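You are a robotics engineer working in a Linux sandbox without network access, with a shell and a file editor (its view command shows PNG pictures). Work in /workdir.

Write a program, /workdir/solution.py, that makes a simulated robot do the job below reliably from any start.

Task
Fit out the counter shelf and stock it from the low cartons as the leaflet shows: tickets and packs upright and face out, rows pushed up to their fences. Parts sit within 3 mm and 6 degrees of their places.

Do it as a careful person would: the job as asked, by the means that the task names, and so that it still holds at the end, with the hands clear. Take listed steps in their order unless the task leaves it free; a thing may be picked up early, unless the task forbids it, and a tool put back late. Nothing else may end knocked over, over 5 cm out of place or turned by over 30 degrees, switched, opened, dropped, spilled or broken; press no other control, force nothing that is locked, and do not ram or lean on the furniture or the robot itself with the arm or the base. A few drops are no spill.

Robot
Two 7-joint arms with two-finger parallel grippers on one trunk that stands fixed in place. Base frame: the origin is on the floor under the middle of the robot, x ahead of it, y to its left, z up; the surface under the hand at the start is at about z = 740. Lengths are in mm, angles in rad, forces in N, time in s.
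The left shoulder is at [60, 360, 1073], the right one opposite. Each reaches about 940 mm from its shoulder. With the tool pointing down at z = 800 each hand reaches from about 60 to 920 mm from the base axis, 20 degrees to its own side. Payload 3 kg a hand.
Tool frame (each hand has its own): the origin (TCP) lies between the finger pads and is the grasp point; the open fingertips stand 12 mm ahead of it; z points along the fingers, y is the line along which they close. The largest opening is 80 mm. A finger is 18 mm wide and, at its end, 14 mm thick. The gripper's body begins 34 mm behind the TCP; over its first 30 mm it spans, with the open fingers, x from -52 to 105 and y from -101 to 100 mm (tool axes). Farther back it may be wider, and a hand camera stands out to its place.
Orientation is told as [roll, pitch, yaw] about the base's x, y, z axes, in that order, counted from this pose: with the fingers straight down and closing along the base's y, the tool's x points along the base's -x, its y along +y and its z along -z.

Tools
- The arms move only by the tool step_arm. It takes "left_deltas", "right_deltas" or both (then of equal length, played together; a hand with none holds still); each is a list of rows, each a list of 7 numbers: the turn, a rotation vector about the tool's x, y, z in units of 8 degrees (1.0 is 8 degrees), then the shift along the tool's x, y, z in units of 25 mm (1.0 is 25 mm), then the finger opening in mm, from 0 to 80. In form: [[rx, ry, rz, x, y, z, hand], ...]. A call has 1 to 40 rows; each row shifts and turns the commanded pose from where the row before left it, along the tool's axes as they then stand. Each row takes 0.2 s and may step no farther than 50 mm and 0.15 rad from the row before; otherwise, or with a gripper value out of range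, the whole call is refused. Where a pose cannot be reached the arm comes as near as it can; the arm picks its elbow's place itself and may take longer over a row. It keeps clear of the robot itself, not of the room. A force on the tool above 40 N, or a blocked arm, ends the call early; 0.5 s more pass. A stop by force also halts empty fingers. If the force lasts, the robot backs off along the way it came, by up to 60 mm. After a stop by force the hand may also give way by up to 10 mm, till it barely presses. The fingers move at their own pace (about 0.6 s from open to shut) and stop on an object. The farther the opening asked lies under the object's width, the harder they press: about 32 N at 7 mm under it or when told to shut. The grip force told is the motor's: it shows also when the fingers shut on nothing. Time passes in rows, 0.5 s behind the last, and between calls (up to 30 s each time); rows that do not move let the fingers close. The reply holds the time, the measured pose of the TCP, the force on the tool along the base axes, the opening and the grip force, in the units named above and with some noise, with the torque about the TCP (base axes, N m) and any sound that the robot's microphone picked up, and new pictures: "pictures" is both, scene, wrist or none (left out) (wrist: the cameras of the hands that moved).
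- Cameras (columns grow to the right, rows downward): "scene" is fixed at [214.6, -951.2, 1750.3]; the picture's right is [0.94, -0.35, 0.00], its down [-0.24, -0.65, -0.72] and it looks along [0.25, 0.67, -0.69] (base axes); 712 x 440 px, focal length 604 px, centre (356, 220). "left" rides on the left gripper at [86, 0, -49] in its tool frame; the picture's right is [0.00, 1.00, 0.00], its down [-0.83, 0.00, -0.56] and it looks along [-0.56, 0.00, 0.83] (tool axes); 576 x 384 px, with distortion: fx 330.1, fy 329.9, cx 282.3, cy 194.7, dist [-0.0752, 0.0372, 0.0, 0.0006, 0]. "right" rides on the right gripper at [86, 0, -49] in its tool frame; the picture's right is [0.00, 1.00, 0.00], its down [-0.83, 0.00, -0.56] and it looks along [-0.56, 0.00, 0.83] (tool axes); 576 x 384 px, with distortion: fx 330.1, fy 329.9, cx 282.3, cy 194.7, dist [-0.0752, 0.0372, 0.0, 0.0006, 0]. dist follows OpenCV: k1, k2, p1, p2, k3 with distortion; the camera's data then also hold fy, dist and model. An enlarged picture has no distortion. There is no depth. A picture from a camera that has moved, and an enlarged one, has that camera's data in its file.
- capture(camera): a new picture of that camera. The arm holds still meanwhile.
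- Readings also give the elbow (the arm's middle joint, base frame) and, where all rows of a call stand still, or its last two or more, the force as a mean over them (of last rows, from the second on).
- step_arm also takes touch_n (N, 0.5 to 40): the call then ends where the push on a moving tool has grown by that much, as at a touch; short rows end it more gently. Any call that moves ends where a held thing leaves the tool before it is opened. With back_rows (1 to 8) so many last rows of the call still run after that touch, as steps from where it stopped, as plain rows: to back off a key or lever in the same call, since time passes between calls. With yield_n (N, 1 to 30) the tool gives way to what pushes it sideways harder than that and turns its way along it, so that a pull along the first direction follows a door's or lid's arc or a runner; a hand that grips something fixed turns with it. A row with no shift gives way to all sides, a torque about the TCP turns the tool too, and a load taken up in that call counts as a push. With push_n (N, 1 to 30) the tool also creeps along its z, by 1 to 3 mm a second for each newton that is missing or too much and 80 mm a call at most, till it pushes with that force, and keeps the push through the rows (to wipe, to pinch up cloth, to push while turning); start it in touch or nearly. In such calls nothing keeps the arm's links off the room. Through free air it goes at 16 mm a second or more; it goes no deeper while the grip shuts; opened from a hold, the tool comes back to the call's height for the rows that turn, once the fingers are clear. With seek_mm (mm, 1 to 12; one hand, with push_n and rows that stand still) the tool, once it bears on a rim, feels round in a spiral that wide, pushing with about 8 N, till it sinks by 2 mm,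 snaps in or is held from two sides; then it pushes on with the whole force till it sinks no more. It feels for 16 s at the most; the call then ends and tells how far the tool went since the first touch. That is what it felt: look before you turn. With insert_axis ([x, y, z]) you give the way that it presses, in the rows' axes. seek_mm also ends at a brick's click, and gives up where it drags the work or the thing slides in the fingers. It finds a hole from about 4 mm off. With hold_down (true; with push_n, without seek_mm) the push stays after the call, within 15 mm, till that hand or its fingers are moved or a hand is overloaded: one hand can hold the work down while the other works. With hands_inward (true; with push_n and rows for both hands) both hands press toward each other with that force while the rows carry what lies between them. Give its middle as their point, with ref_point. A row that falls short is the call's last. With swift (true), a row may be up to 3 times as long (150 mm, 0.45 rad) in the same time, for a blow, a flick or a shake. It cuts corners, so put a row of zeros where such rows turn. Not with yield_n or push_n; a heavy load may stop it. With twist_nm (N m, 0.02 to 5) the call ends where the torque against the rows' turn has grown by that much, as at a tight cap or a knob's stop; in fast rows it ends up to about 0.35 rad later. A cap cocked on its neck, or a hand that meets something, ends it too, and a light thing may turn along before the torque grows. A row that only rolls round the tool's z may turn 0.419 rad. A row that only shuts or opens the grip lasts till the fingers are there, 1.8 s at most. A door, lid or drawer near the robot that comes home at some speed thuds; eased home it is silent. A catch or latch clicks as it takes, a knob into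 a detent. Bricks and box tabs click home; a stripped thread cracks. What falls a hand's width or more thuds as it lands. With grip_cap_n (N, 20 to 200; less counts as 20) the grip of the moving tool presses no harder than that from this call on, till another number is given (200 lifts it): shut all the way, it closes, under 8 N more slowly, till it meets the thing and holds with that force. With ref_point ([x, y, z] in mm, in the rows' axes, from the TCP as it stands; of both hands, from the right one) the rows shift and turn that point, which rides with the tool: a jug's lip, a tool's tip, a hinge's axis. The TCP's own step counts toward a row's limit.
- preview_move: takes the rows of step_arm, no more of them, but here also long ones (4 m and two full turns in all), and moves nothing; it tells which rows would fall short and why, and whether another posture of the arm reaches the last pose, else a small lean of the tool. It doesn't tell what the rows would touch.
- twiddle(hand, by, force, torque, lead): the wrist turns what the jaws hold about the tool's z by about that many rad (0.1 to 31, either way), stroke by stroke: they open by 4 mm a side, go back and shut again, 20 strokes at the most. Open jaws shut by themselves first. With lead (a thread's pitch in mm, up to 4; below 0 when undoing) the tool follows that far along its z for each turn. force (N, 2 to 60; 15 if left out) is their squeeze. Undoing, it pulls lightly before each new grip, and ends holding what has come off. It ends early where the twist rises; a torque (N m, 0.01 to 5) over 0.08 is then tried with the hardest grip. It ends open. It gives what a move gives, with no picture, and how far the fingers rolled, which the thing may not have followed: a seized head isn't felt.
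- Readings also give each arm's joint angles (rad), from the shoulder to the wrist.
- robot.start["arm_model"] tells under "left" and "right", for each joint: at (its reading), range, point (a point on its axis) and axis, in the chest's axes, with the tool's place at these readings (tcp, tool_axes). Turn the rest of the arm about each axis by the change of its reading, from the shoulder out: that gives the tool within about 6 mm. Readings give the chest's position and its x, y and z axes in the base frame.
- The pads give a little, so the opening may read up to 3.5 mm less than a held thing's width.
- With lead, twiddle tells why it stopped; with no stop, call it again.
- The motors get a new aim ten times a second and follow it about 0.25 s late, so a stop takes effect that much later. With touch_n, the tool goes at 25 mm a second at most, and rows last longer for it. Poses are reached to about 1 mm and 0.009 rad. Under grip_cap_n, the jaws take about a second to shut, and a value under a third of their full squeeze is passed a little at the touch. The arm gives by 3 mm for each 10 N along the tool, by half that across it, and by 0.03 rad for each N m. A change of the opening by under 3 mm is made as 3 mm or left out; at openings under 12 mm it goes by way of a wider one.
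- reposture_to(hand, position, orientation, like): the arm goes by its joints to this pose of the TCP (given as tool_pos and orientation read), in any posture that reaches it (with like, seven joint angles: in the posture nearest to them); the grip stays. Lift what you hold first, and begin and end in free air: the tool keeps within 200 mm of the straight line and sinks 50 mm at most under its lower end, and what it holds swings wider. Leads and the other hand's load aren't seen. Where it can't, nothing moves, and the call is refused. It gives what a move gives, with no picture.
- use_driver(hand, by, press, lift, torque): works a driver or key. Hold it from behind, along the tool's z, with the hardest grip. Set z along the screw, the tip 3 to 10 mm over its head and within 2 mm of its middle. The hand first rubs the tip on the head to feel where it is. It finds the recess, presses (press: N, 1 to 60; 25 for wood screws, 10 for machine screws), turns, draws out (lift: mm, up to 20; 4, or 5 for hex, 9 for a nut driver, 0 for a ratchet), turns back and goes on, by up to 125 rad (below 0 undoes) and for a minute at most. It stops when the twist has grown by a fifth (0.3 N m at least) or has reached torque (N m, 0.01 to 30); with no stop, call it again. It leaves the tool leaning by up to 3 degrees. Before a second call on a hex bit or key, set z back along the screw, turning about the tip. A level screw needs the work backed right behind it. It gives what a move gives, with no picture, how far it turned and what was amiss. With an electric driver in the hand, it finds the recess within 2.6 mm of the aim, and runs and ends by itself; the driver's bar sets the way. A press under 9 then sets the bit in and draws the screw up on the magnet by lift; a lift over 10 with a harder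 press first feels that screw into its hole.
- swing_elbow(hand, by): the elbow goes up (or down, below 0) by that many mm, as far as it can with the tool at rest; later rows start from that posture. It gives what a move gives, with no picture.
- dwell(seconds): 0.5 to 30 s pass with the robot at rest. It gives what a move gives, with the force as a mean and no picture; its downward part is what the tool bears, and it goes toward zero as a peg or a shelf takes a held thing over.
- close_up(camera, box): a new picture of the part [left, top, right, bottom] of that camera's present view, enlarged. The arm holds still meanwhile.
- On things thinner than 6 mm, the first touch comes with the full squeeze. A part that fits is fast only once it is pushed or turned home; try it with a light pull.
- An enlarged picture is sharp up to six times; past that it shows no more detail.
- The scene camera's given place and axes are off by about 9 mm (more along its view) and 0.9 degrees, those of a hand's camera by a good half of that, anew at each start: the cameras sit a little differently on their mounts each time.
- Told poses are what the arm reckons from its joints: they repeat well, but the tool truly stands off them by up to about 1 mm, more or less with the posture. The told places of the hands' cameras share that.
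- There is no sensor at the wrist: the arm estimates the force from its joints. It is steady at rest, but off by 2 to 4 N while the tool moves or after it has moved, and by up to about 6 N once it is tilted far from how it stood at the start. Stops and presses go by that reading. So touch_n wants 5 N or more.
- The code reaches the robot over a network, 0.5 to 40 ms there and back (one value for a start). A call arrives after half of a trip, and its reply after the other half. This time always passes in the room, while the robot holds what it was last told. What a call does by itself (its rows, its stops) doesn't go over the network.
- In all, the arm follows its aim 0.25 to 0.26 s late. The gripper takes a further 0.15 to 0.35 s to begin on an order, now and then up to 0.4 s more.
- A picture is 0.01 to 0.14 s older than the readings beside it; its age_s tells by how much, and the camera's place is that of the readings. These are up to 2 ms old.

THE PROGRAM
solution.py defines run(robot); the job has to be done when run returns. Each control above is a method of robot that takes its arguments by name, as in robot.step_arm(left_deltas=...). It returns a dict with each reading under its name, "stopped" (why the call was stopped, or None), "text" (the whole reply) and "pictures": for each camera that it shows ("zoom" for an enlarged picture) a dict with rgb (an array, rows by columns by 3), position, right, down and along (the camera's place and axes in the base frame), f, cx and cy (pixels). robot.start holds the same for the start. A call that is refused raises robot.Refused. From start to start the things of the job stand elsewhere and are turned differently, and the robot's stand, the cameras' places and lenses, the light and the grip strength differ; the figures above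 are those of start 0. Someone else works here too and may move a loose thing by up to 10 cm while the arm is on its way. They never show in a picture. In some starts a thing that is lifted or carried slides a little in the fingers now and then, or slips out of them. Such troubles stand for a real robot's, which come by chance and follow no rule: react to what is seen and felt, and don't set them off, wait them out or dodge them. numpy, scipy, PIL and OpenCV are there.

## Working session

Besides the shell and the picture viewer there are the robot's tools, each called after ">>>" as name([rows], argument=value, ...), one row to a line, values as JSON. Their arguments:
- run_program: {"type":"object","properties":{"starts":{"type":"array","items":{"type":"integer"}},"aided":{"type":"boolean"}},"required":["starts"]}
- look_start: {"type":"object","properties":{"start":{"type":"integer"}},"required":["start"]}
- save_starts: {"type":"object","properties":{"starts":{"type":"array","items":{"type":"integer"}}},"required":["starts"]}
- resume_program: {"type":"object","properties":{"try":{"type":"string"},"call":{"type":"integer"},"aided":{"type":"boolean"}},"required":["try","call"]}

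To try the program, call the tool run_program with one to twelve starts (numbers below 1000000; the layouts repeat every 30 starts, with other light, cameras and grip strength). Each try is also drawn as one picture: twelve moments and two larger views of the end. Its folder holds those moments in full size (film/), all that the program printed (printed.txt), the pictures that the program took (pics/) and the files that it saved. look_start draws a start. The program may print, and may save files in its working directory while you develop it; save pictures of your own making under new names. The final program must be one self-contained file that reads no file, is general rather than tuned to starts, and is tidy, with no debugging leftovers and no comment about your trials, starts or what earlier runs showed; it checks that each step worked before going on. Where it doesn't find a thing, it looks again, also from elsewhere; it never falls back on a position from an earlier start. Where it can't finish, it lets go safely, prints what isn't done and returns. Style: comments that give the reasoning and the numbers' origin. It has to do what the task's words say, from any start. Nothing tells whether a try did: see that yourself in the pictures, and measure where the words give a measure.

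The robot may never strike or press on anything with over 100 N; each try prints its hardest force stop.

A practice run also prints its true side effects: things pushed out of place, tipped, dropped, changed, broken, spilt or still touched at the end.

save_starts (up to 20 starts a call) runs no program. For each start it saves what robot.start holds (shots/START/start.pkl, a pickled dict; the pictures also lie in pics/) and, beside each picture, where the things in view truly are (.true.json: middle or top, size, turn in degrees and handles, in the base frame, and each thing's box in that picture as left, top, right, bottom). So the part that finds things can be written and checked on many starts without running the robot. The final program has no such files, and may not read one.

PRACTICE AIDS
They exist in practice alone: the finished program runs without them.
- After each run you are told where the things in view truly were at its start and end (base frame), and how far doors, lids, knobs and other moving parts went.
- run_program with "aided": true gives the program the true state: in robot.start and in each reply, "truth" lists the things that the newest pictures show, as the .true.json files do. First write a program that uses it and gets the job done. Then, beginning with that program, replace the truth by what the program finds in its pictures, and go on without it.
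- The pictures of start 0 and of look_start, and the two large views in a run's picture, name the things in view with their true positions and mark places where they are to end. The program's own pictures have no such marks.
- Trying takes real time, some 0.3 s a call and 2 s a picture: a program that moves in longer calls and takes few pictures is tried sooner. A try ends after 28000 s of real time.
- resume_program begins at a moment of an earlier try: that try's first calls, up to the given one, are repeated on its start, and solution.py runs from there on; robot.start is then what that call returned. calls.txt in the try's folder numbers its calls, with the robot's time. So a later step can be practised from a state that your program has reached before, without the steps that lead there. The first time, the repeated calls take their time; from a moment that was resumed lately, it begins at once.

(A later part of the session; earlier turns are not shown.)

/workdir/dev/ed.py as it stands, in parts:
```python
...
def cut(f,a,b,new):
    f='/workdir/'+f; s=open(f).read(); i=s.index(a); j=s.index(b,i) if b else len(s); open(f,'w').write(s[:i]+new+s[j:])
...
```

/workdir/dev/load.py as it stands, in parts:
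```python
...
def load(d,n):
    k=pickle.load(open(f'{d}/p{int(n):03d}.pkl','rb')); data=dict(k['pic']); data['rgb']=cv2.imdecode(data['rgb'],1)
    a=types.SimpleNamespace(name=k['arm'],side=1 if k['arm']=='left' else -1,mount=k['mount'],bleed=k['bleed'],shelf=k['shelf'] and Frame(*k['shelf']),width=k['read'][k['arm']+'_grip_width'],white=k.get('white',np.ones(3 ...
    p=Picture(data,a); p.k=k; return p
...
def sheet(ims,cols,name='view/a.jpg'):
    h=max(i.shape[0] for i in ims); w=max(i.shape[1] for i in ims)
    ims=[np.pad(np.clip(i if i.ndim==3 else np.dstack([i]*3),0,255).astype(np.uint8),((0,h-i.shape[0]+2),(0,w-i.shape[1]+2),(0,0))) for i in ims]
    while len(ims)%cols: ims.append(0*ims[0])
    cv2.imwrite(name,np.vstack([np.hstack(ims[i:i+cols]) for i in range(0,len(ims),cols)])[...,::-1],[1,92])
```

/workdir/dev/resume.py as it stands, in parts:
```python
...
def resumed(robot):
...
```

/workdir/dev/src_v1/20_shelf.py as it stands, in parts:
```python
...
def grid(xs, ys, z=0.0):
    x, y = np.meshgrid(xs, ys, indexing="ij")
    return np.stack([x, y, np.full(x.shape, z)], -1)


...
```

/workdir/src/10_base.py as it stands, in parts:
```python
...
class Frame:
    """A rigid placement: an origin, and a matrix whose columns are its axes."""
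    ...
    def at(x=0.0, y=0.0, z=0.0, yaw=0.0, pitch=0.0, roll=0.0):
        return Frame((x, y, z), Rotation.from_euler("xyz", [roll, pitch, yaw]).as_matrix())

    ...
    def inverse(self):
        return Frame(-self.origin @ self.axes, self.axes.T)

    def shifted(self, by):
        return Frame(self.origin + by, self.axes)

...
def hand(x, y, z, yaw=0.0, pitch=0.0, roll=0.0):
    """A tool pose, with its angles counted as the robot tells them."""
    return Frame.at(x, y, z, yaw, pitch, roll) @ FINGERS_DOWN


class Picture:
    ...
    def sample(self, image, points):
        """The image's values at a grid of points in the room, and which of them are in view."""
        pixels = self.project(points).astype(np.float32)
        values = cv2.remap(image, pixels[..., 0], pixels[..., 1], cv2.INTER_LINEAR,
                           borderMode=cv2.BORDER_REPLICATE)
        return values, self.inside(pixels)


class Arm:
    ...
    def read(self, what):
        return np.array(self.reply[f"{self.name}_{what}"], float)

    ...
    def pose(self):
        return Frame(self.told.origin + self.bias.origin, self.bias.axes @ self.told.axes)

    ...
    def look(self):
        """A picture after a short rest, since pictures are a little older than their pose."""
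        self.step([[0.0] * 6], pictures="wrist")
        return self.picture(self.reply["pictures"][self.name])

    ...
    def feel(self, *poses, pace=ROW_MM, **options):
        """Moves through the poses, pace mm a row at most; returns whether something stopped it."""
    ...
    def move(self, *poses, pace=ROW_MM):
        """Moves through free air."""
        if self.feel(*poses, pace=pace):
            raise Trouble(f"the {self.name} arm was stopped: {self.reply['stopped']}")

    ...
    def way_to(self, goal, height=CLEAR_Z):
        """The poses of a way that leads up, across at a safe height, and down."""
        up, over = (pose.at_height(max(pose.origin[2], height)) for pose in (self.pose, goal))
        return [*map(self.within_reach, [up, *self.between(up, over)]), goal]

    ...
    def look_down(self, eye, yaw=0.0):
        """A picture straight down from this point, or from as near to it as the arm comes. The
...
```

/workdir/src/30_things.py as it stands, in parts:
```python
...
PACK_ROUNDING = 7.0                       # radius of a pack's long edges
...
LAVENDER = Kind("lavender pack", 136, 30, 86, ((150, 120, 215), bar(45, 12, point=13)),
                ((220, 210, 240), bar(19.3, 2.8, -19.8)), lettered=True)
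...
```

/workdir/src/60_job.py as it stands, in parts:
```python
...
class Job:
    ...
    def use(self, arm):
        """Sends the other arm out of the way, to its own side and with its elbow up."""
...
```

```bash
cd /workdir && cat src/60_job.py dev/debug.py dev/resume.py dev/drops.py dev/exp9.py dev/exp10.py dev/x.sh dev/load.py dev/ed.py dev/mo.py
```

```text
# ---------------------------------------------------------------- the job

FENCE_X = -2.1             # midway between the front rail and the deck
ATTEMPTS = 5

# A lavender pack is so tall that fingers cannot push it low enough: it would tip. So it is set
# down leaning back by this much, which makes room for the front finger, and rocks upright against
# the row as the fingers leave.
LEAN = np.radians(13)


class Job:
    def __init__(self, robot):
        self.arms = [Arm(robot, "left"), Arm(robot, "right")]
        self.shelf = Frame.at(500, 40, DECK_Z)
        self.active, self.parked = None, set()
        self.known = {kind: [] for kind in KINDS}    # where things of each kind were seen to stand
        self.placed = {}                             # seat: the kind there, and its frame in the shelf's

    # ---- sharing the room between the arms

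    def use(self, arm):
        """Sends the other arm out of the way, to its own side and with its elbow up."""
        for other in self.arms:
            if other is not arm and other not in self.parked:
                other.move(*other.way_to(hand(400, other.side * 620, 1050, -other.side * 0.8), 950))
                other.take_posture(ELBOW_UP)
                self.parked.add(other)
        self.parked.discard(arm)
        self.active = arm
        return arm

    def nearest(self, *places):
        return min(self.arms, key=lambda arm: max(map(arm.stretch, places)))

    def choose_grip(self, kind, frame, goal):
        """The arm and grip for a thing. A plate is taken off its middle, so that the camera sees
        past its end; a pack only where the arm would not reach it or its goal otherwise."""
        first = self.nearest(frame) if kind.is_pack else self.nearest(frame, goal)
        alongs = np.array([0, 0.25, -0.25]) * kind.length if kind.is_pack else [max(0, kind.length / 2 - 60)]

        def drawbacks(way):
            arm, grip = way
            return not arm.reaches(frame @ grip), arm is not first, not arm.reaches(goal @ grip)

        return min(((arm, grip_on(arm, kind, along)) for along in alongs for arm in self.arms),
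                   key=drawbacks)

    # ---- finding things

    def on_shelf(self, frame):
        x, y, _ = self.shelf.inverse()(frame.origin)
        return x > -40 and abs(y) < SHELF_HALF

    def survey(self, kind, shift):
        """Rough frames of all things of a kind, from high above the cartons or the rack."""
        found = []
        for x, y in ((40, 370), (40, -350)) if kind.is_pack else ((-135, 0),):
            middle = self.shelf @ Frame([x + shift[0], y + shift[1], 0])
            arm = self.use(self.nearest(middle))
            if kind.is_pack:
                picture = arm.look_down(middle.at_height(1150).origin)
                seen = sightings(picture, kind, middle.at_height(CARTON_Z + kind.height), (290, 130), 0.45, 4)
                found += [sighting for sighting in seen if genuine(picture, kind, *sighting)]
            else:
                picture = arm.look_down(middle.at_height(1100).origin, arm.side * np.pi / 2)
                seen = sightings(picture, kind, middle.at_height(RACK_Z + kind.height), (110, 230), 0.15, 5)
                found += [sighting for sighting in seen if sighting[0] > 0.55 * seen[0][0]]
        return [frame for _, frame in found if not self.on_shelf(frame)]

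    def fetch(self, kind, spot):
        """Finds a thing of this kind and takes it; returns the arm that holds it."""
        goal = self.shelf @ spot
        known = self.known[kind]
        for shift in (None, (0, 0), (-70, 70), (70, -70)):
            if shift:
                known += self.survey(kind, shift)
            # The front of a lane is the easiest to reach, so it gets the packs from farthest away.
            if kind.is_pack:
                known.sort(key=lambda frame: (not self.on_shelf(frame), -self.nearest(frame).stretch(goal)))
            elif kind in (DIVIDER, LONG_FENCE):
                known.sort(key=lambda frame: abs(frame.origin[1] - goal.origin[1]))
            while known:
                frame = known.pop(0)
                arm, grip = self.choose_grip(kind, goal if self.on_shelf(frame) else frame, goal)
                frame = inspect(self.use(arm), kind, frame)
                if frame:
                    chosen, grip = self.choose_grip(kind, goal if self.on_shelf(frame) else frame, goal)
                    known.insert(0, frame)
                    if chosen is arm:
                        take(arm, kind, frame, grip)
                        known.pop(0)
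                        return arm
        raise Trouble("it was not found")

    # ---- dividers, fences and tickets

    def fit(self, kind, x, y):
        seat = Frame([x, y, kind.height - SEAT_DEPTH])
        if (x, y) not in self.placed:
            arm = self.fetch(kind, seat)
            if kind is DIVIDER:
                seat = seat @ Frame.at(yaw=arm.side * np.pi / 2)
            # A divider ends at the back wall, so it comes down past the wall a little in front of it.
            hover = seat.shifted([-6.0 if kind is DIVIDER else 0, 0, SEAT_DEPTH + SAG])
            carry(arm, arm.shelf @ hover)
            if arm.feel(arm.shelf @ hover @ arm.load.grip, touch_n=8):
                raise Trouble("something is in the way of its slot")
            boxes = [other.box(arm.shelf @ place) for other, place in [*self.placed.values(), (kind, hover)]]
            place = shelf_in(arm.look(), boxes) @ seat
            held(arm, kind, 'carried')
            slot_in(arm, place)
            self.placed[x, y] = kind, seat
        self.straighten(*self.placed[x, y])

    def straighten(self, kind, seat):
        """A slot has play, and a plate that is let go may tip over to one side of it."""
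        arm = self.active
        place = arm.shelf @ seat
        for attempt in range(8):
            lean, high = gauge(arm, kind, place)
            if abs(high) > 6 or abs(lean) > 8:
                raise Astray("it does not sit in its slot", place.origin)
            if abs(lean) < 2.7 + 0.1 * attempt:
                return
            nudge(arm, kind, place, lean)
        raise Trouble("it leans in its slot")

    # ---- packs

    def check_row(self, arm, kind, seats):
        """How far the packs of a row stand off these seats."""
        picture = arm.look_down(arm.shelf(seats[-1].origin) + VIEW_HEIGHT * UP)
        offsets = []
        for seat in seats:
            place = arm.shelf @ seat
            score, seen = sightings(picture, kind, place, (kind.thickness / 3, 8), 0.08)[0]
            off = place.inverse() @ seen
            log('row', arm.robot.n, round(score, 2), off.origin, round(np.degrees(off.yaw), 1))
            if score < 0.22 or abs(off.yaw) > 0.2:
                raise Astray("it does not stand in its row", place.origin)
            offsets.append(off.origin)
        lane(arm, kind)
        return np.array(offsets)

    def push(self, kind, seat, gap):
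        """Pushes a pack up to its seat from behind, with the fingers spread and as low as the
        gripper's body allows. The hand leans back a little, so that only the tips touch."""
        back, y = seat.origin[0] + kind.thickness / 2, seat.origin[1]
        arm = self.use(self.nearest(self.shelf @ seat))
        low, behind = kind.height - 43, back + gap + 4
        lean = 0.06 if arm.excess(arm.shelf @ hand(behind + 11, y, 100, 0, 0.14)) else 0.14

        def tips(x, z):
            return arm.shelf @ hand(x, y, z, 0, lean) @ Frame([-9, 0, -12])

        start = min(behind, DECK_DEPTH - 24)
        arm.opening = 0.4 * kind.length
        arm.move(*arm.way_to(tips(behind, kind.height + 20)))
        way = [tips(behind, WALL_HEIGHT + 5), tips(start, WALL_HEIGHT + 5)] if start < behind else []
        down = tips(start - 4 * bool(way), low)
        if arm.feel(*way, down, touch_n=8) and arm.pose.origin[2] > down.origin[2] + 6:
            raise Trouble("the fingers did not get behind the row")
        arm.feel(tips(back + 0.3, low), pace=3, touch_n=8)
        log('pushed', arm.pose.origin - tips(back, low).origin)
        arm.move(arm.pose.shifted([3, 0, 2]), arm.pose.shifted([6, 0, 58]), pace=12)

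    def stock(self, kind, x, y):
        seat = Frame([x, y, kind.height])
        row = [key for key, (other, _) in self.placed.items() if other is kind and key[0] < x]
        if (x, y) not in self.placed:
            slack = self.placed[row[-1]][1].origin[0] - row[-1][0] if row else 0
            spot = seat.shifted([slack + FINGER_GAP if row else 0, 0, 0])
            leant = seat.shifted([0.3 * len(row), 0, 0]) @ leaning(kind, LEAN)
            leans = kind is LAVENDER and bool(row)
            arm = self.fetch(kind, leant.shifted([slack + 3, 0, 0]) if leans else spot)
            if not arm.reaches(self.shelf @ spot @ arm.load.grip) and kind is not LAVENDER:
                # Too far for this arm: the other takes over from the right lane, which is still empty.
                relay = arm.shelf @ Frame([kind.thickness / 2 + 8, LANES[2], kind.height])
                stand(arm, relay, 0)
                self.known[kind].append(relay)
                arm = self.fetch(kind, spot)
            if leans and not arm.excess(arm.shelf @ leant.shifted([slack + 3, 0, 0]) @ arm.load.grip):
                stand(arm, arm.shelf @ leant, 3, slack)
                self.close_up(kind, [*row, (x, y)])
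            else:
                stand(arm, arm.shelf @ spot.shifted([0 if row else 0.5, 0, 0]), 3 if row else 5)
                self.placed[x, y] = kind, spot
        row.append((x, y))
        for _ in range(3):
            off = self.check_row(self.active, kind, [self.placed[key][1] for key in row])[-1]
            gap = self.placed[x, y][1].origin[0] + off[0] - x
            if gap < 2 or (kind is LAVENDER and len(row) < 4):
                return
            self.push(kind, seat, gap)
            self.close_up(kind, row)
        raise Trouble("its row is not pushed up to the fence")

    def close_up(self, kind, row):
        self.placed.update({key: (kind, Frame([*key, kind.height])) for key in row})

    def steps(self):
        yield from ((self.fit, DIVIDER, 75.0, y) for y in GROOVES)
        for kind, y in zip((LONG_FENCE, SHORT_FENCE, LONG_FENCE), LANES):
            yield self.fit, kind, FENCE_X, y
        for kind, y in zip(TICKETS, LANES):
            yield self.fit, kind, HOLDER_X, y
        for kind, y, count in zip(PACKS, LANES, (3, 3, 4)):
            yield from ((self.stock, kind, (i + 0.5) * kind.thickness, y) for i in range(count))

    def run(self):
        for arm in self.arms:
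            calibrate(self.use(arm))
            self.shelf = arm.shelf
        for step, kind, *where in self.steps():
            for attempt in range(3):
                log('=====', kind.name, where)
                try:
                    step(kind, *where)
                    break
                except Trouble as trouble:
                    print(self.arms[0].robot.n, kind.name, where, trouble); log('TROUBLE', trouble)
                    arm = self.active
                    if isinstance(trouble, Astray):
                        if not collect(self, arm, kind, trouble.near) or 'slipped' not in str(trouble):
                            return
                    elif arm.load:
                        self.known[kind].insert(0, arm.load.home)
                        put_back(arm)
                    else:
                        let_go(arm)
            else:
                return
        self.use(None)


def run(robot):
    Job(robot).run()

# ---- development wrapper (not part of the final program)
import pickle as _pk, time as _tm
np.set_printoptions(precision=2, suppress=True, linewidth=200)
_LOG = []
def log(*a):
    if not _LOG: _LOG.append(open('log.txt', 'w'))
    print(*a, file=_LOG[0], flush=True)
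class Spy:
    def __init__(s, robot):
        s.r = robot; s.start = robot.start; s.Refused = robot.Refused; s.n = 0; s.truth = robot.start.get('truth')
    def __getattr__(s, name):
        f = getattr(s.r, name)
        def g(**k):
            r = f(**k); s.n += 1
            if r.get('truth'): s.truth = r['truth']
            if name == 'step_arm':
                for h in ('left', 'right'):
                    if h + '_deltas' in k:
                        o = {a: b for a, b in k.items() if 'deltas' not in a}
                        extra = [l for l in r['text'].split('\n') if not l.startswith(('left_', 'right_', 'chest', 'clock', 'left joints', 'right joints', 'head', 'stops so'))]
                        log(f"   #{s.n} t{r['clock']} {h[0]} n{len(k[h+'_deltas'])} {r[h+'_tool_pos']} {r[h+'_orientation']} F{r[h+'_contact_force']} w{r[h+'_grip_width']}/{k[h+'_deltas'][-1][6]:.0f} g{r[h+'_grip_force']}", o or '', ' '.join(extra)[:230])
            else: log(f"   #{s.n} {name}", r.get(k.get('hand','')+'_joint angles'))
            return r
        return g
_look = Arm.look
def _look2(self):
    p = _look(self); keep(p); return p
def keep(p, data=None):
    a = p.arm
    data = dict(data or a.reply['pictures'][a.name]); data['rgb'] = cv2.imencode('.png', np.asarray(data['rgb'], np.uint8))[1]
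    _pk.dump(dict(pic=data, arm=a.name, mount=a.mount, bleed=getattr(a, 'bleed', 0.2), shelf=a.shelf and (a.shelf.origin, a.shelf.axes), truth=a.robot.truth,
                  read={k: v for k, v in a.reply.items() if k not in ('pictures', 'text', 'truth')}), open(f'p{a.robot.n:03d}.pkl', 'wb'))
Arm.look = _look2

_NAMES={'divider':'lane','long fence':'long','short fence':'short'}
def _true(arm, kind, near):
    nm=_NAMES.get(kind.name,kind.name.split()[0])
    T=[t for t in (arm.robot.truth or []) if t['name'].startswith(nm) and np.linalg.norm(t['centre']-near)<60]
    return min(T,key=lambda t:np.linalg.norm(t['centre']-near)) if T else None
def true_of(arm, kind, frame):
    c=frame([0,0,-kind.height/2]); t=_true(arm,kind,c)
    return t and f"err {c-t['centre']} yaw {t['yaw']+90} tilt {t['tilt']}"
def held(arm, kind, tag):
    f=arm.pose@arm.load.grip.inverse()@Frame([0,0,-kind.height/2]); t=_true(arm,kind,f.origin)
    log('HELD',tag,arm.robot.n,kind.name,t and f"{f.inverse()(t['centre'])} tilt {t['tilt']}")
def lane(arm, kind):
    log('LANE',[(x['name'][:3],arm.shelf.inverse()(x['centre']).round(1).tolist(),x['yaw'],x['tilt']) for x in arm.robot.truth or [] if x['name'][:4]==kind.name[:4] and abs(x['centre'][1]-arm.shelf.origin[1])<200])
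def collect(job, arm, kind, near):
    nm=_NAMES.get(kind.name,kind.name.split()[0]); n0=arm.robot.n; T={}
    def see(eye):
        try: arm.look_down(np.array(eye,float))
        except Trouble as e: log('LOOKFAIL',e)
        for t in arm.robot.truth or []:
            if t['name'].startswith(nm): T[tuple(t['centre'])]=t
    for dx,dy in ((0,0),(110,0),(-110,0)): see([near[0]+dx,near[1]+dy,1080])
    others=[f([0,0,-kind.height/2]) for f in job.known[kind]]+[(job.shelf@p)([0,0,-kind.height/2]) for k,p in job.placed.values() if k is kind]
    C=[t for t in T.values() if t['tilt']>8 or all(np.linalg.norm(t['centre']-o)>9 for o in others)]
    _pk.dump(dict(kind=kind.name,near=near,n0=n0,n1=arm.robot.n,known={k.name:[(f.origin,f.axes) for f in v] for k,v in job.known.items()},placed=[(k.name,p.origin,p.axes) for k,p in job.placed.values()]),open(f'state{n0}.pk','wb'))
    if not C: print('  SLIP',n0,kind.name,near.round(),'not in truth'); c=near; t=None
    else:
        t=min(C,key=lambda t:np.linalg.norm((t['centre']-near)[:2])); c=t['centre']
        print('  SLIP',n0,kind.name,near.round(),'->',t['centre'],t['yaw'],'tilt',t['tilt'],t['foot_top_z'])
    if t and t['tilt']<8 and t['foot_top_z'][0]<749:
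        job.known[kind].insert(0,Frame.at(c[0],c[1],c[2]+kind.height/2,np.radians(t['yaw']+90))); return True
    for dx,dy in ((0,0),(120,0),(-120,0),(0,70),(0,-70)): see([c[0]+dx,c[1]+dy,1000])
_run=run
def run(robot): _run(Spy(robot))
# ---- resume harness: RESUME=(run dir, call) set before this file
import glob as _gl
def resumed(robot):
    robot = Spy(robot)
    pics = {}
    for h in ('left', 'right'):
        r = robot.r.capture(camera=h); pics[h] = r['pictures'][h]
    robot.start = dict(robot.start); robot.start.update({k: v for k, v in r.items() if k != 'pictures'}); robot.start['pictures'] = pics
    robot.n = RESUME[1] + 2
    job = Job(robot)
    for f in sorted(_gl.glob(f'/workdir/runs/{RESUME[0]}/p*.pkl')):
        k = _pk.load(open(f, 'rb')); a = job.arms[k['arm'] == 'right']
        if k['shelf']: a.mount, a.bleed, a.shelf = k['mount'], k['bleed'], Frame(*k['shelf'])
    for a in job.arms: a.opening = min(80, a.width) if a.read('grip_force') < 5 else 0
    job.shelf = job.arms[1].shelf
    return job
# ---- practice drops: the fingers open during chosen lifts
_rng=np.random.default_rng()
_carry=carry
DROP=dict(test=lambda arm:False)
def carry(arm, place):
    if not DROP['test'](arm): return _carry(arm, place)
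    kind, grip = arm.load.kind, arm.load.grip
    tallest = DECK_Z + (kind.height if kind.is_pack else DIVIDER.height - SEAT_DEPTH)
    up, *across, _ = arm.way_to(place @ grip, tallest + SAG + kind.height + grip.origin[2])
    full=up.origin[2]-arm.pose.origin[2]+15; h=_rng.uniform(45,full+15)
    at=up.shifted(min(0,h-full)*UP)
    if h>full: at=up.shifted(unit(across[-1].origin-up.origin)*(h-full)*3)
    arm.move(*([up] if h>full else []),at,pace=CARRY_PACE)
    arm.load=None; arm.opening=max(12,arm.width+5); arm.step([[0.]*6]*3)
    log('DROPPED',kind.name,round(h),round(full))
    raise Astray("it slipped out of the fingers (drop %d)"%h,(arm.pose@grip.inverse()).origin)
def run(robot):
    job=Job(Spy(robot))
    for arm in job.arms:
        calibrate(job.use(arm)); job.shelf=arm.shelf
    chosen={int(_rng.integers(10)),int(_rng.integers(10,16)),int(_rng.integers(14,20))}
    done=set(); gone=set()
    for i,(step,kind,*where) in enumerate(job.steps()):
        for attempt in range(5):
            DROP['test']=lambda arm: i in chosen and i not in done and attempt<3
            log('=====',kind.name,where)
            try:
                step(kind,*where); break
            except Trouble as trouble:
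                arm=job.active; log('TROUBLE',trouble)
                if 'not found' in str(trouble) and kind in gone: break
                print(arm.robot.n,kind.name,where,str(trouble).replace('it slipped out of the fingers','slip'))
                if isinstance(trouble,Astray):
                    if not collect(job,arm,kind,trouble.near): done.add(i); gone.add(kind)
                    if 'slipped' not in str(trouble): break
                elif arm.load:
                    job.known[kind].insert(0,arm.load.home); put_back(arm)
                else:
                    let_go(arm)
                    if 'not found' in str(trouble): break
    job.use(None)
RESUME=('024_start69',524)
def blob(arm,kind,c):
    p=arm.look_down(np.array([c[0],c[1],1000.]))
    xs=np.arange(-90,90.); im=p.sample(p.rgb,grid(xs+c[0],xs+c[1],744+kind.thickness/2))[0]
    m=cv2.morphologyEx(np.uint8(im[...,2]>1.25*im[...,1]),cv2.MORPH_CLOSE,np.ones((9,9)))
    n,lab,st,_=cv2.connectedComponentsWithStats(m); k=1+st[1:,4].argmax()
    (a,b),(w,h),ang=cv2.minAreaRect(np.argwhere(lab==k).astype(np.float32))
    if w>h: ang+=90
    print('blob',arm.robot.n,a-90+c[0],b-90+c[1],w,h,wrap(ang,180))
    return np.array([a-90+c[0],b-90+c[1]]),wrap(np.radians(ang),np.pi)
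def roll_up(arm,kind,c,yaw,shove):
    # upright frame whose +x points to the top of the lying pack
    flat=leaning(kind,np.pi/2)([0,0,-kind.height/2])
    up=Frame.at(c[0],c[1],744+kind.height,yaw)@Frame([-flat[0],0,0])
    r=PACK_ROUNDING
    def tips(a,dx=0):
        p=leaning(kind,a)([kind.thickness/2-r,0,-r])
        return up@hand(p[0]+r+9+dx,0,p[2]-5+0.9*r*(np.pi/2-a)+12)
    arm.opening=0.3*kind.length
    arm.move(*arm.way_to(tips(np.pi/2,6).shifted(50*UP)))
    print(arm.feel(tips(np.pi/2,6),touch_n=8),arm.pose.origin-tips(np.pi/2,6).origin)
    A=np.radians(np.arange(90,-1,-5.))
    way=[tips(a,-5-shove*min(1,(np.pi/2-a)/0.8)) for a in A]
    print(arm.feel(*way[:7],pace=5,touch_n=10),arm.force); arm.look()
    print(arm.feel(*way[7:],pace=5,touch_n=10),arm.force); arm.look()
    arm.move(arm.pose.shifted(30*UP+3*up.axes[:,0]),pace=10)
def run(robot):
    job=resumed(robot); arm=job.use(job.arms[1]); kind=LAVENDER
    c,yaw=blob(arm,kind,(585,-295))
    roll_up(arm,kind,c,yaw,12)
    blob(arm,kind,c-[50,0])
#!/bin/sh
# x.sh EXPFILE : build an experiment
cd /workdir; cat src/*.py dev/debug.py dev/resume.py dev/drops.py $1 > solution.py; python3 -m py_compile solution.py
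import pickle,glob,sys,types
import numpy as np,cv2
np.set_printoptions(precision=2,suppress=True,linewidth=200)
for f in sorted(glob.glob('/workdir/src/*.py')): exec(compile(open(f).read(),f,'exec'))
def load(d,n):
    k=pickle.load(open(f'{d}/p{int(n):03d}.pkl','rb')); data=dict(k['pic']); data['rgb']=cv2.imdecode(data['rgb'],1)
    a=types.SimpleNamespace(name=k['arm'],side=1 if k['arm']=='left' else -1,mount=k['mount'],bleed=k['bleed'],shelf=k['shelf'] and Frame(*k['shelf']),width=k['read'][k['arm']+'_grip_width'],white=k.get('white',np.ones(3)))
    p=Picture(data,a); p.k=k; return p
def index(d): return pickle.load(open(d+'/index.pk','rb'))
def sheet(ims,cols,name='view/a.jpg'):
    h=max(i.shape[0] for i in ims); w=max(i.shape[1] for i in ims)
    ims=[np.pad(np.clip(i if i.ndim==3 else np.dstack([i]*3),0,255).astype(np.uint8),((0,h-i.shape[0]+2),(0,w-i.shape[1]+2),(0,0))) for i in ims]
    while len(ims)%cols: ims.append(0*ims[0])
    cv2.imwrite(name,np.vstack([np.hstack(ims[i:i+cols]) for i in range(0,len(ims),cols)])[...,::-1],[1,92])
def sub(f,a,b):
    f='/workdir/'+f; s=open(f).read(); assert s.count(a)==1,(f,a,s.count(a)); open(f,'w').write(s.replace(a,b))
def cut(f,a,b,new):
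    f='/workdir/'+f; s=open(f).read(); i=s.index(a); j=s.index(b,i) if b else len(s); open(f,'w').write(s[:i]+new+s[j:])
B,SH,T,H,J='src/10_base.py','src/20_shelf.py','src/30_things.py','src/40_handling.py','src/60_job.py'
import sys,glob,cv2,pickle,numpy as np
d=sys.argv[1]; cols=int(sys.argv[2]); ims=[]
for n in sys.argv[3:]:
    if '/' in n: d=n; continue
    im=cv2.imdecode(pickle.load(open(f'{d}/p{int(n):03d}.pkl','rb'))['pic']['rgb'],1); im=cv2.resize(im[::-1,::-1,::-1],(576,384)).copy(); cv2.putText(im,n,(5,375),0,.7,(0,255,255),2); ims.append(im)
while len(ims)%cols: ims.append(0*ims[0])
cv2.imwrite('view/a.jpg',np.vstack([np.hstack(ims[i:i+cols]) for i in range(0,len(ims),cols)]),[1,92])
```

```bash
cd /workdir
ls runs | tail -20; python3 dev/mo.py runs/024_start69 3 510 512 514 516 518 520; python3 - <<'E'
import pickle,json
k=pickle.load(open('/workdir/runs/024_start69/p516.pkl','rb'))
for t in k['truth']: print({a:b for a,b in t.items() if a not in('box','boxes')})
print(k['shelf'])
E
```

```text
021_start37
021_start38
021_start39
021_start4
021_start40
021_start41
021_start46
022_start48
023_start48
024_start66
024_start67
024_start68
024_start69
024_start70
024_start71
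024_start72
024_start73
024_start74
024_start75
025_start69
{'name': 'lane divider', 'centre': [643.0, 106.0, 784.0], 'size': [149.0, 4.0, 56.0], 'yaw': 0.0, 'tilt': 0, 'foot_top_z': [756.0, 812.0]}
{'name': 'lane divider', 'centre': [643.0, -6.0, 784.0], 'size': [149.0, 4.0, 56.0], 'yaw': 180.0, 'tilt': 0, 'foot_top_z': [756.0, 812.0]}
{'name': 'lane divider', 'centre': [642.0, 254.0, 784.0], 'size': [149.0, 4.0, 56.0], 'yaw': 0.0, 'tilt': 0, 'foot_top_z': [756.0, 812.0]}
{'name': 'lane divider', 'centre': [642.0, -153.0, 784.0], 'size': [149.0, 4.0, 56.0], 'yaw': -180.0, 'tilt': 0, 'foot_top_z': [756.0, 812.0]}
{'name': 'long front fence', 'centre': [565.0, 180.0, 778.0], 'size': [142.0, 3.0, 43.0], 'yaw': -90.0, 'tilt': 0, 'foot_top_z': [756.0, 799.0]}
{'name': 'blue price ticket', 'centre': [539.0, 180.0, 782.0], 'size': [80.0, 3.0, 51.0], 'yaw': -90.0, 'tilt': 2, 'foot_top_z': [756.0, 807.0]}
{'name': 'short front fence', 'centre': [564.0, 50.0, 777.0], 'size': [106.0, 3.0, 43.0], 'yaw': -90.0, 'tilt': 4, 'foot_top_z': [756.0, 799.0]}
{'name': 'yellow price ticket', 'centre': [540.0, 50.0, 782.0], 'size': [80.0, 3.0, 51.0], 'yaw': -90.0, 'tilt': 1, 'foot_top_z': [756.0, 807.0]}
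{'name': 'long front fence', 'centre': [564.0, -80.0, 777.0], 'size': [142.0, 3.0, 43.0], 'yaw': -90.0, 'tilt': 4, 'foot_top_z': [756.0, 799.0]}
{'name': 'purple price ticket', 'centre': [540.0, -80.0, 781.0], 'size': [80.0, 3.0, 51.0], 'yaw': -90.0, 'tilt': 0, 'foot_top_z': [756.0, 807.0]}
{'name': 'lavender wipes pack', 'centre': [612.0, -79.0, 811.0], 'size': [136.0, 30.0, 86.0], 'yaw': -90.0, 'tilt': 0, 'foot_top_z': [768.0, 854.0]}
{'name': 'pocket wipes pack', 'centre': [617.0, 51.0, 801.0], 'size': [100.0, 34.0, 66.0], 'yaw': -90.0, 'tilt': 0, 'foot_top_z': [768.0, 834.0]}
{'name': 'travel wipes pack', 'centre': [658.0, 179.0, 800.0], 'size': [130.0, 36.0, 64.0], 'yaw': -90.0, 'tilt': 0, 'foot_top_z': [768.0, 832.0]}
{'name': 'lavender wipes pack', 'centre': [582.0, -79.0, 811.0], 'size': [136.0, 30.0, 86.0], 'yaw': -90.0, 'tilt': 0, 'foot_top_z': [768.0, 854.0]}
{'name': 'pocket wipes pack', 'centre': [652.0, 50.0, 801.0], 'size': [100.0, 34.0, 66.0], 'yaw': -90.0, 'tilt': 0, 'foot_top_z': [768.0, 834.0]}
{'name': 'travel wipes pack', 'centre': [621.0, 180.0, 800.0], 'size': [130.0, 36.0, 64.0], 'yaw': -90.0, 'tilt': 0, 'foot_top_z': [768.0, 832.0]}
(array([568.64237357,  50.00208845, 768.31988182]), array([[ 9.99999969e-01, -2.48438482e-04,  0.00000000e+00],
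       [ 2.48438482e-04,  9.99999969e-01,  0.00000000e+00],
       [ 0.00000000e+00,  0.00000000e+00,  1.00000000e+00]]))
```

View /workdir/view/a.jpg

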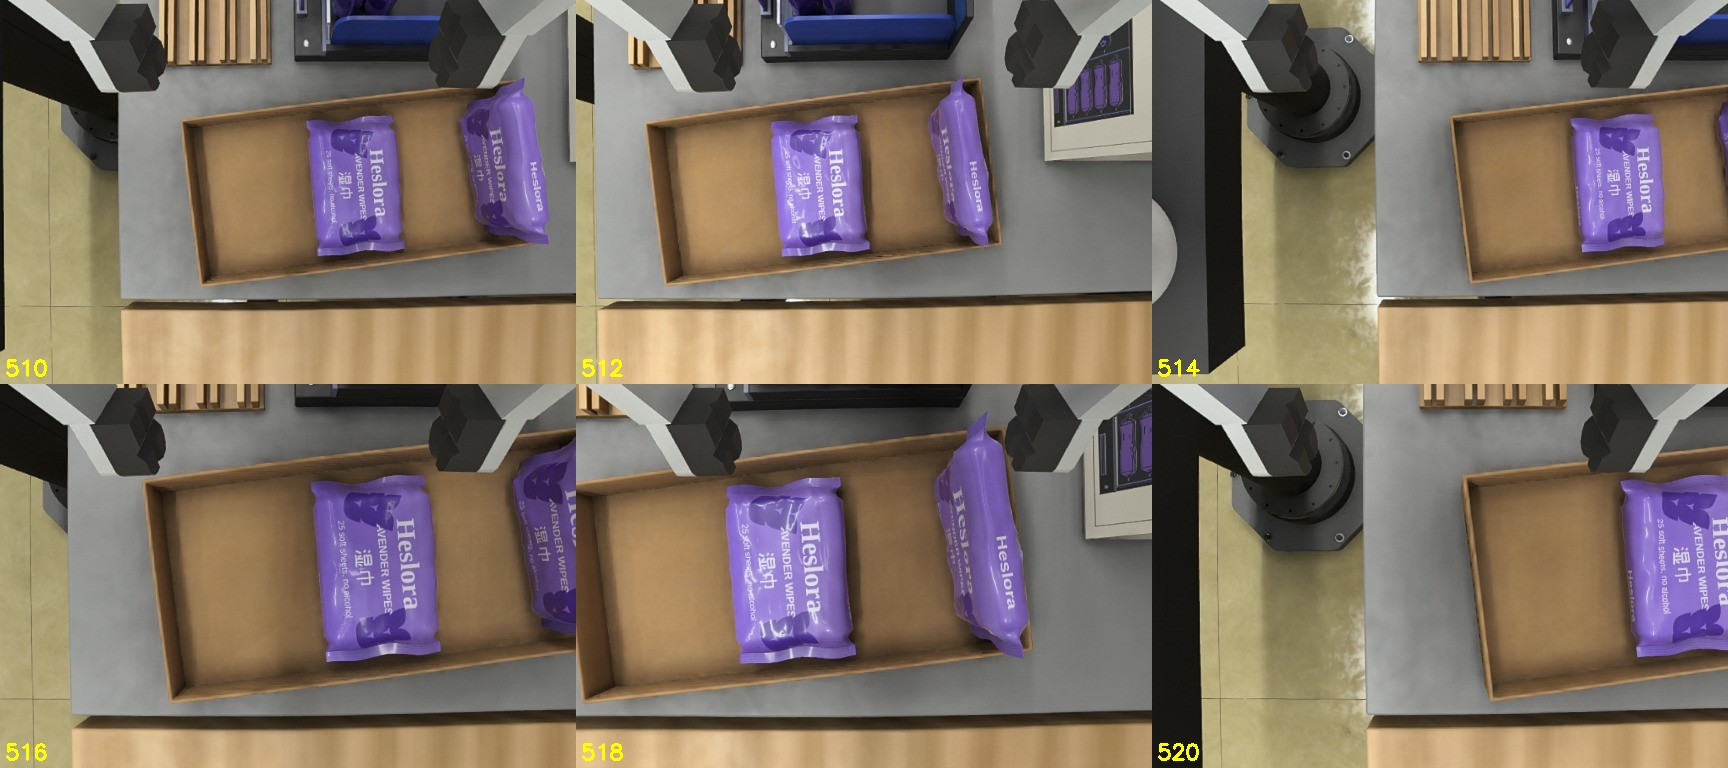

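View /workdir/start0/pics/000_scene.png

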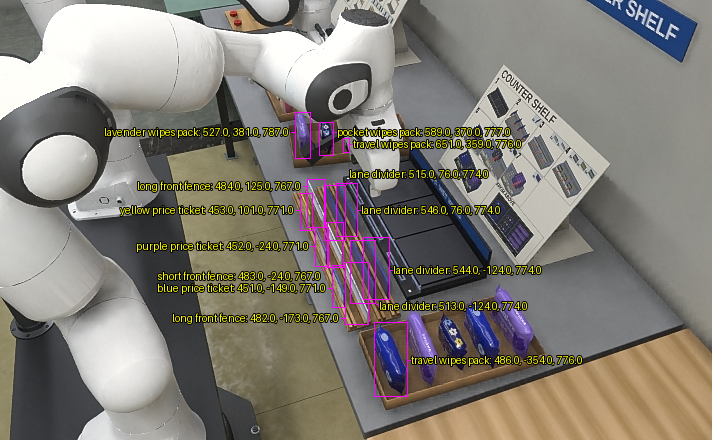

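```bash
cd /workdir
python3 - <<'E'
exec(open('/workdir/dev/load.py').read())
p=load('runs/024_start69',510)
xs=np.arange(380,800.); ys=np.arange(-440,-140.)
im=p.sample(p.rgb,grid(xs,ys,762))[0].copy()
for x in range(400,800,50): cv2.line(im,(0,x-380),(10,x-380),(255,0,0)); cv2.putText(im,str(x),(12,x-376),0,.35,(255,0,0))
sheet([cv2.resize(im,None,fx=2,fy=2)],1)
E
```

```text
(no output)
```

View /workdir/view/a.jpg

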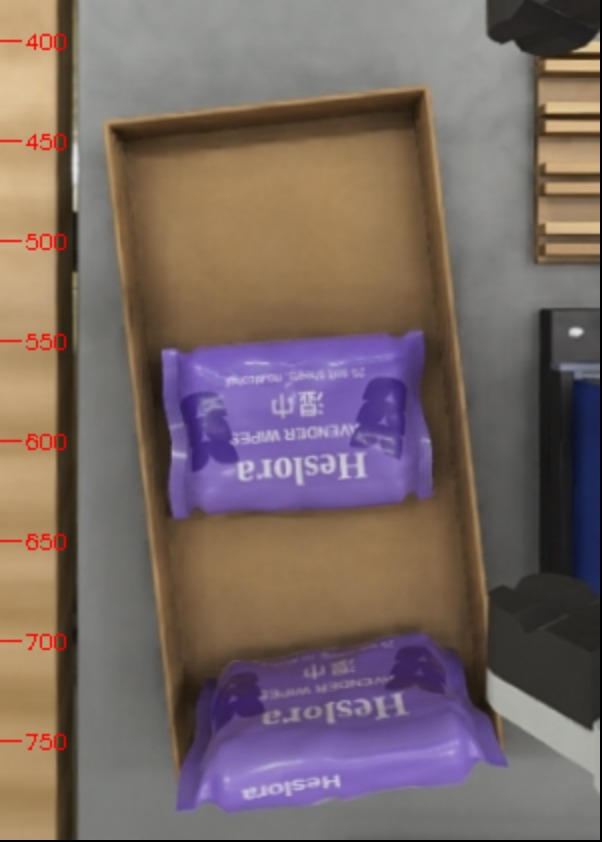

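```bash
cd /workdir && cat > dev/exp11.py <<'E'
RESUME=('024_start69',524)
def run(robot):
    job=resumed(robot); arm=job.use(job.arms[1]); kind=LAVENDER
    wall=Frame.at(435,-306,744,np.radians(6))
    def tips(x,z): return wall@hand(x+9,0,z+12)
    arm.opening=30
    arm.move(*arm.way_to(tips(208,60)))
    print(arm.feel(tips(208,32),touch_n=8),wall.inverse()(arm.pose.origin)); arm.look()
    print(arm.feel(tips(208,26),touch_n=8),wall.inverse()(arm.pose.origin))
    print(arm.feel(tips(120,26),tips(124,26),tips(124,3),tips(70,3),touch_n=6),wall.inverse()(arm.pose.origin),arm.force); arm.look(); print(arm.force)
    arm.move(arm.pose.shifted([5,0,0]),arm.pose.shifted([5,0,60]))
    arm.look_down(np.array([500,-300,1050.]))
E
dev/x.sh dev/exp11.py
```

```text
(no output)
```

>>> resume_program(try="024_start69", call=524, aided=true)

```text
start 69: the program ran to its end; ended at 1083 s after 13 calls; force stops 0; side effects: none; picture: runs/026_start69/film.png
truly, at the start (base frame, mm): lane divider middle [463.0, 157.0, 774.0], turned -90.0 degrees; lane divider middle [462.0, -43.0, 774.0], turned -90.0 degrees; lane divider middle [494.0, 156.0, 774.0], turned -90.0 degrees; lane divider middle [493.0, -44.0, 774.0], turned -90.0 degrees; long front fence middle [432.0, 206.0, 767.0], turned -90.0 degrees; blue price ticket middle [400.0, -68.0, 771.0], turned -90.0 degrees; short front fence middle [432.0, 57.0, 767.0], turned -90.0 degrees; yellow price ticket middle [401.0, 182.0, 771.0], turned -90.0 degrees; long front fence middle [431.0, -92.0, 767.0], turned -90.0 degrees; purple price ticket middle [401.0, 57.0, 771.0], turned -90.0 degrees; lavender wipes pack middle [442.0, 386.0, 787.0], turned -87.0 degrees; pocket wipes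 pack middle [505.0, 388.0, 777.0], turned -90.0 degrees; travel wipes pack middle [568.0, 390.0, 776.0], turned -87.0 degrees; lavender wipes pack middle [631.0, 392.0, 787.0], turned 91.0 degrees; pocket wipes pack middle [694.0, 394.0, 777.0], turned -86.0 degrees; travel wipes pack middle [468.0, -303.0, 776.0], turned -82.0 degrees
truly, at the end (base frame, mm): lane divider middle [643.0, 106.0, 784.0], turned 0.0 degrees; lane divider middle [643.0, -6.0, 784.0], turned 180.0 degrees; lane divider middle [642.0, 254.0, 784.0], turned 0.0 degrees; lane divider middle [642.0, -153.0, 784.0], turned -180.0 degrees; long front fence middle [565.0, 180.0, 778.0], turned -90.0 degrees; blue price ticket middle [539.0, 180.0, 782.0], turned -90.0 degrees; short front fence middle [564.0, 50.0, 777.0], turned -90.0 degrees; yellow price ticket middle [540.0, 50.0, 782.0], turned -90.0 degrees; long front fence middle [564.0, -80.0, 777.0], turned -90.0 degrees; lavender wipes pack middle [612.0, -79.0, 811.0], turned -90.0 degrees; pocket wipes pack middle [617.0, 51.0, 801.0], turned -90.0 degrees; travel wipes pack middle [658.0, 179.0, 800.0], turned -90.0 degrees; lavender wipes pack middle [582.0, -79.0, 811.0], turned -90.0 degrees; pocket wipes pack middle [652.0, 50.0, 801.0], turned -90.0 degrees; travel wipes pack middle [621.0, 180.0, 800.0], turned -90.0 degrees; lavender wipes pack middle [460.0, -304.0, 759.0], turned -84.0 degrees
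False [217.98   0.04  43.16]
False [217.5   -0.55  38.43]
False [78.4   1.   15.43] [-0.8 -0.1  0.1]
[-0.9 -0.3  0.1]
```

```bash
cd /workdir && ls runs/026_start69/*.pkl && python3 dev/mo.py runs/026_start69 3 $(ls runs/026_start69/p*.pkl | sed 's/.*\/p//;s/.pkl//')
```

```text
runs/026_start69/p531.pkl
runs/026_start69/p534.pkl
runs/026_start69/p537.pkl
```

View /workdir/view/a.jpg

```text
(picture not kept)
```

```bash
cd /workdir && cat > dev/exp11.py <<'E'
RESUME=('024_start69',524)
def roll(arm,kind,foot,shove,lean):
    r=PACK_ROUNDING
    def tips(x,z): return foot@hand(x,0,z,0,lean)@Frame([-9,0,-12])
    low=18*np.sin(lean)+0.8
    arm.feel(tips(kind.height+14,30),tips(kind.height+14,low),touch_n=8)
    print(foot.inverse()(arm.pose([9,0,12])))
    arm.feel(tips(kind.height-4,low),pace=5)
    way=[]
    for b in np.radians(np.arange(3,91,3.)):
        x=2*r+(kind.height-2*r)*np.cos(b)+(kind.thickness-2*r)*np.sin(b)
        way.append(tips(x-4-shove*min(1,b/0.7),low+(kind.height-2*r-8*min(1,b))*np.sin(b)))
    arm.feel(*way[:10],pace=5); arm.look()
    arm.feel(*way[10:],pace=5); arm.look()
    arm.move(arm.pose.shifted([4,0,30]),pace=10)
    arm.look_down(foot([40,0,300]))
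    print([(t['centre'],t['tilt']) for t in arm.robot.truth if t['centre'][1]<-200])
def run(robot):
    job=resumed(robot); arm=job.use(job.arms[1]); kind=LAVENDER
    wall=Frame.at(435,-306,744,np.radians(6))
    arm.opening=30
    arm.move(*arm.way_to(wall@hand(225,0,80,0,0.25)))
    roll(arm,kind,wall@Frame([114,0,0]),12,0.25)
E
dev/x.sh dev/exp11.py
```

```text
(no output)
```

>>> resume_program(try="024_start69", call=524, aided=true)

```text
start 69: the program ran to its end; ended at 1082 s after 14 calls; force stops 2, the hardest at 48 N; side effects: none; picture: runs/027_start69/film.png
truly, at the start (base frame, mm): lane divider middle [463.0, 157.0, 774.0], turned -90.0 degrees; lane divider middle [462.0, -43.0, 774.0], turned -90.0 degrees; lane divider middle [494.0, 156.0, 774.0], turned -90.0 degrees; lane divider middle [493.0, -44.0, 774.0], turned -90.0 degrees; long front fence middle [432.0, 206.0, 767.0], turned -90.0 degrees; blue price ticket middle [400.0, -68.0, 771.0], turned -90.0 degrees; short front fence middle [432.0, 57.0, 767.0], turned -90.0 degrees; yellow price ticket middle [401.0, 182.0, 771.0], turned -90.0 degrees; long front fence middle [431.0, -92.0, 767.0], turned -90.0 degrees; purple price ticket middle [401.0, 57.0, 771.0], turned -90.0 degrees; lavender wipes pack middle [442.0, 386.0, 787.0], turned -87.0 degrees; pocket wipes pack middle [505.0, 388.0, 777.0], turned -90.0 degrees; travel wipes pack middle [568.0, 390.0, 776.0], turned -87.0 degrees; lavender wipes pack middle [631.0, 392.0, 787.0], turned 91.0 degrees; pocket wipes pack middle [694.0, 394.0, 777.0], turned -86.0 degrees; travel wipes pack middle [468.0, -303.0, 776.0], turned -82.0 degrees
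truly, at the end (base frame, mm): lane divider middle [643.0, 106.0, 784.0], turned 0.0 degrees; lane divider middle [643.0, -6.0, 784.0], turned 180.0 degrees; lane divider middle [642.0, 254.0, 784.0], turned 0.0 degrees; lane divider middle [642.0, -153.0, 784.0], turned -180.0 degrees; long front fence middle [565.0, 180.0, 778.0], turned -90.0 degrees; blue price ticket middle [539.0, 180.0, 782.0], turned -90.0 degrees; short front fence middle [564.0, 50.0, 777.0], turned -90.0 degrees; yellow price ticket middle [540.0, 50.0, 782.0], turned -90.0 degrees; long front fence middle [564.0, -80.0, 777.0], turned -90.0 degrees; lavender wipes pack middle [612.0, -79.0, 811.0], turned -90.0 degrees; pocket wipes pack middle [617.0, 51.0, 801.0], turned -90.0 degrees; travel wipes pack middle [658.0, 179.0, 800.0], turned -90.0 degrees; lavender wipes pack middle [582.0, -79.0, 811.0], turned -90.0 degrees; pocket wipes pack middle [652.0, 50.0, 801.0], turned -90.0 degrees; travel wipes pack middle [621.0, 180.0, 800.0], turned -90.0 degrees; lavender wipes pack middle [591.0, -291.0, 759.0], turned -86.0 degrees
[100.14   0.18  44.93]
[]
```

```bash
cd /workdir && python3 - <<'E'
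exec(open('dev/ed.py').read())
cut('dev/exp11.py','    arm.move(*arm.way_to(wall@hand(225',None,'''    def tips(x,z): return wall@hand(x+9,0,z+12)
    arm.move(*arm.way_to(tips(208,60)))
    arm.feel(tips(208,24),tips(136,24),tips(146,30),touch_n=8)
    roll(arm,kind,wall@Frame([50,0,0]),12,0.25)
''')
E
dev/x.sh dev/exp11.py
```

```text
(no output)
```

>>> resume_program(try="024_start69", call=524, aided=true)

```text
start 69: the program ran to its end; ended at 1088 s after 15 calls; force stops 0; side effects: none; picture: runs/028_start69/film.png
truly, at the start (base frame, mm): lane divider middle [463.0, 157.0, 774.0], turned -90.0 degrees; lane divider middle [462.0, -43.0, 774.0], turned -90.0 degrees; lane divider middle [494.0, 156.0, 774.0], turned -90.0 degrees; lane divider middle [493.0, -44.0, 774.0], turned -90.0 degrees; long front fence middle [432.0, 206.0, 767.0], turned -90.0 degrees; blue price ticket middle [400.0, -68.0, 771.0], turned -90.0 degrees; short front fence middle [432.0, 57.0, 767.0], turned -90.0 degrees; yellow price ticket middle [401.0, 182.0, 771.0], turned -90.0 degrees; long front fence middle [431.0, -92.0, 767.0], turned -90.0 degrees; purple price ticket middle [401.0, 57.0, 771.0], turned -90.0 degrees; lavender wipes pack middle [442.0, 386.0, 787.0], turned -87.0 degrees; pocket wipes pack middle [505.0, 388.0, 777.0], turned -90.0 degrees; travel wipes pack middle [568.0, 390.0, 776.0], turned -87.0 degrees; lavender wipes pack middle [631.0, 392.0, 787.0], turned 91.0 degrees; pocket wipes pack middle [694.0, 394.0, 777.0], turned -86.0 degrees; travel wipes pack middle [468.0, -303.0, 776.0], turned -82.0 degrees
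truly, at the end (base frame, mm): lane divider middle [643.0, 106.0, 784.0], turned 0.0 degrees; lane divider middle [643.0, -6.0, 784.0], turned 180.0 degrees; lane divider middle [642.0, 254.0, 784.0], turned 0.0 degrees; lane divider middle [642.0, -153.0, 784.0], turned -180.0 degrees; long front fence middle [565.0, 180.0, 778.0], turned -90.0 degrees; blue price ticket middle [539.0, 180.0, 782.0], turned -90.0 degrees; short front fence middle [564.0, 50.0, 777.0], turned -90.0 degrees; yellow price ticket middle [540.0, 50.0, 782.0], turned -90.0 degrees; long front fence middle [564.0, -80.0, 777.0], turned -90.0 degrees; purple price ticket middle [540.0, -80.0, 781.0], turned -90.0 degrees; lavender wipes pack middle [612.0, -79.0, 811.0], turned -90.0 degrees; pocket wipes pack middle [617.0, 51.0, 801.0], turned -90.0 degrees; travel wipes pack middle [658.0, 179.0, 800.0], turned -90.0 degrees; lavender wipes pack middle [582.0, -79.0, 811.0], turned -90.0 degrees; pocket wipes pack middle [652.0, 50.0, 801.0], turned -90.0 degrees; travel wipes pack middle [621.0, 180.0, 800.0], turned -90.0 degrees
[100.22   0.67   5.3 ]
[]
```

```bash
cd /workdir && cat > dev/mol.sh <<'E'
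#!/bin/sh
# mol.sh COLS [first [count]] : pictures of the newest run
cd /workdir; d=$(ls -d runs/* | tail -1); python3 dev/mo.py $d $1 $(ls $d/p*.pkl | sed 's/.*\/p//;s/.pkl//' | sort -n | tail -n +${2:-1} | head -${3:-12})
E
chmod +x dev/mol.sh; dev/mol.sh 3
```

```text
(no output)
```

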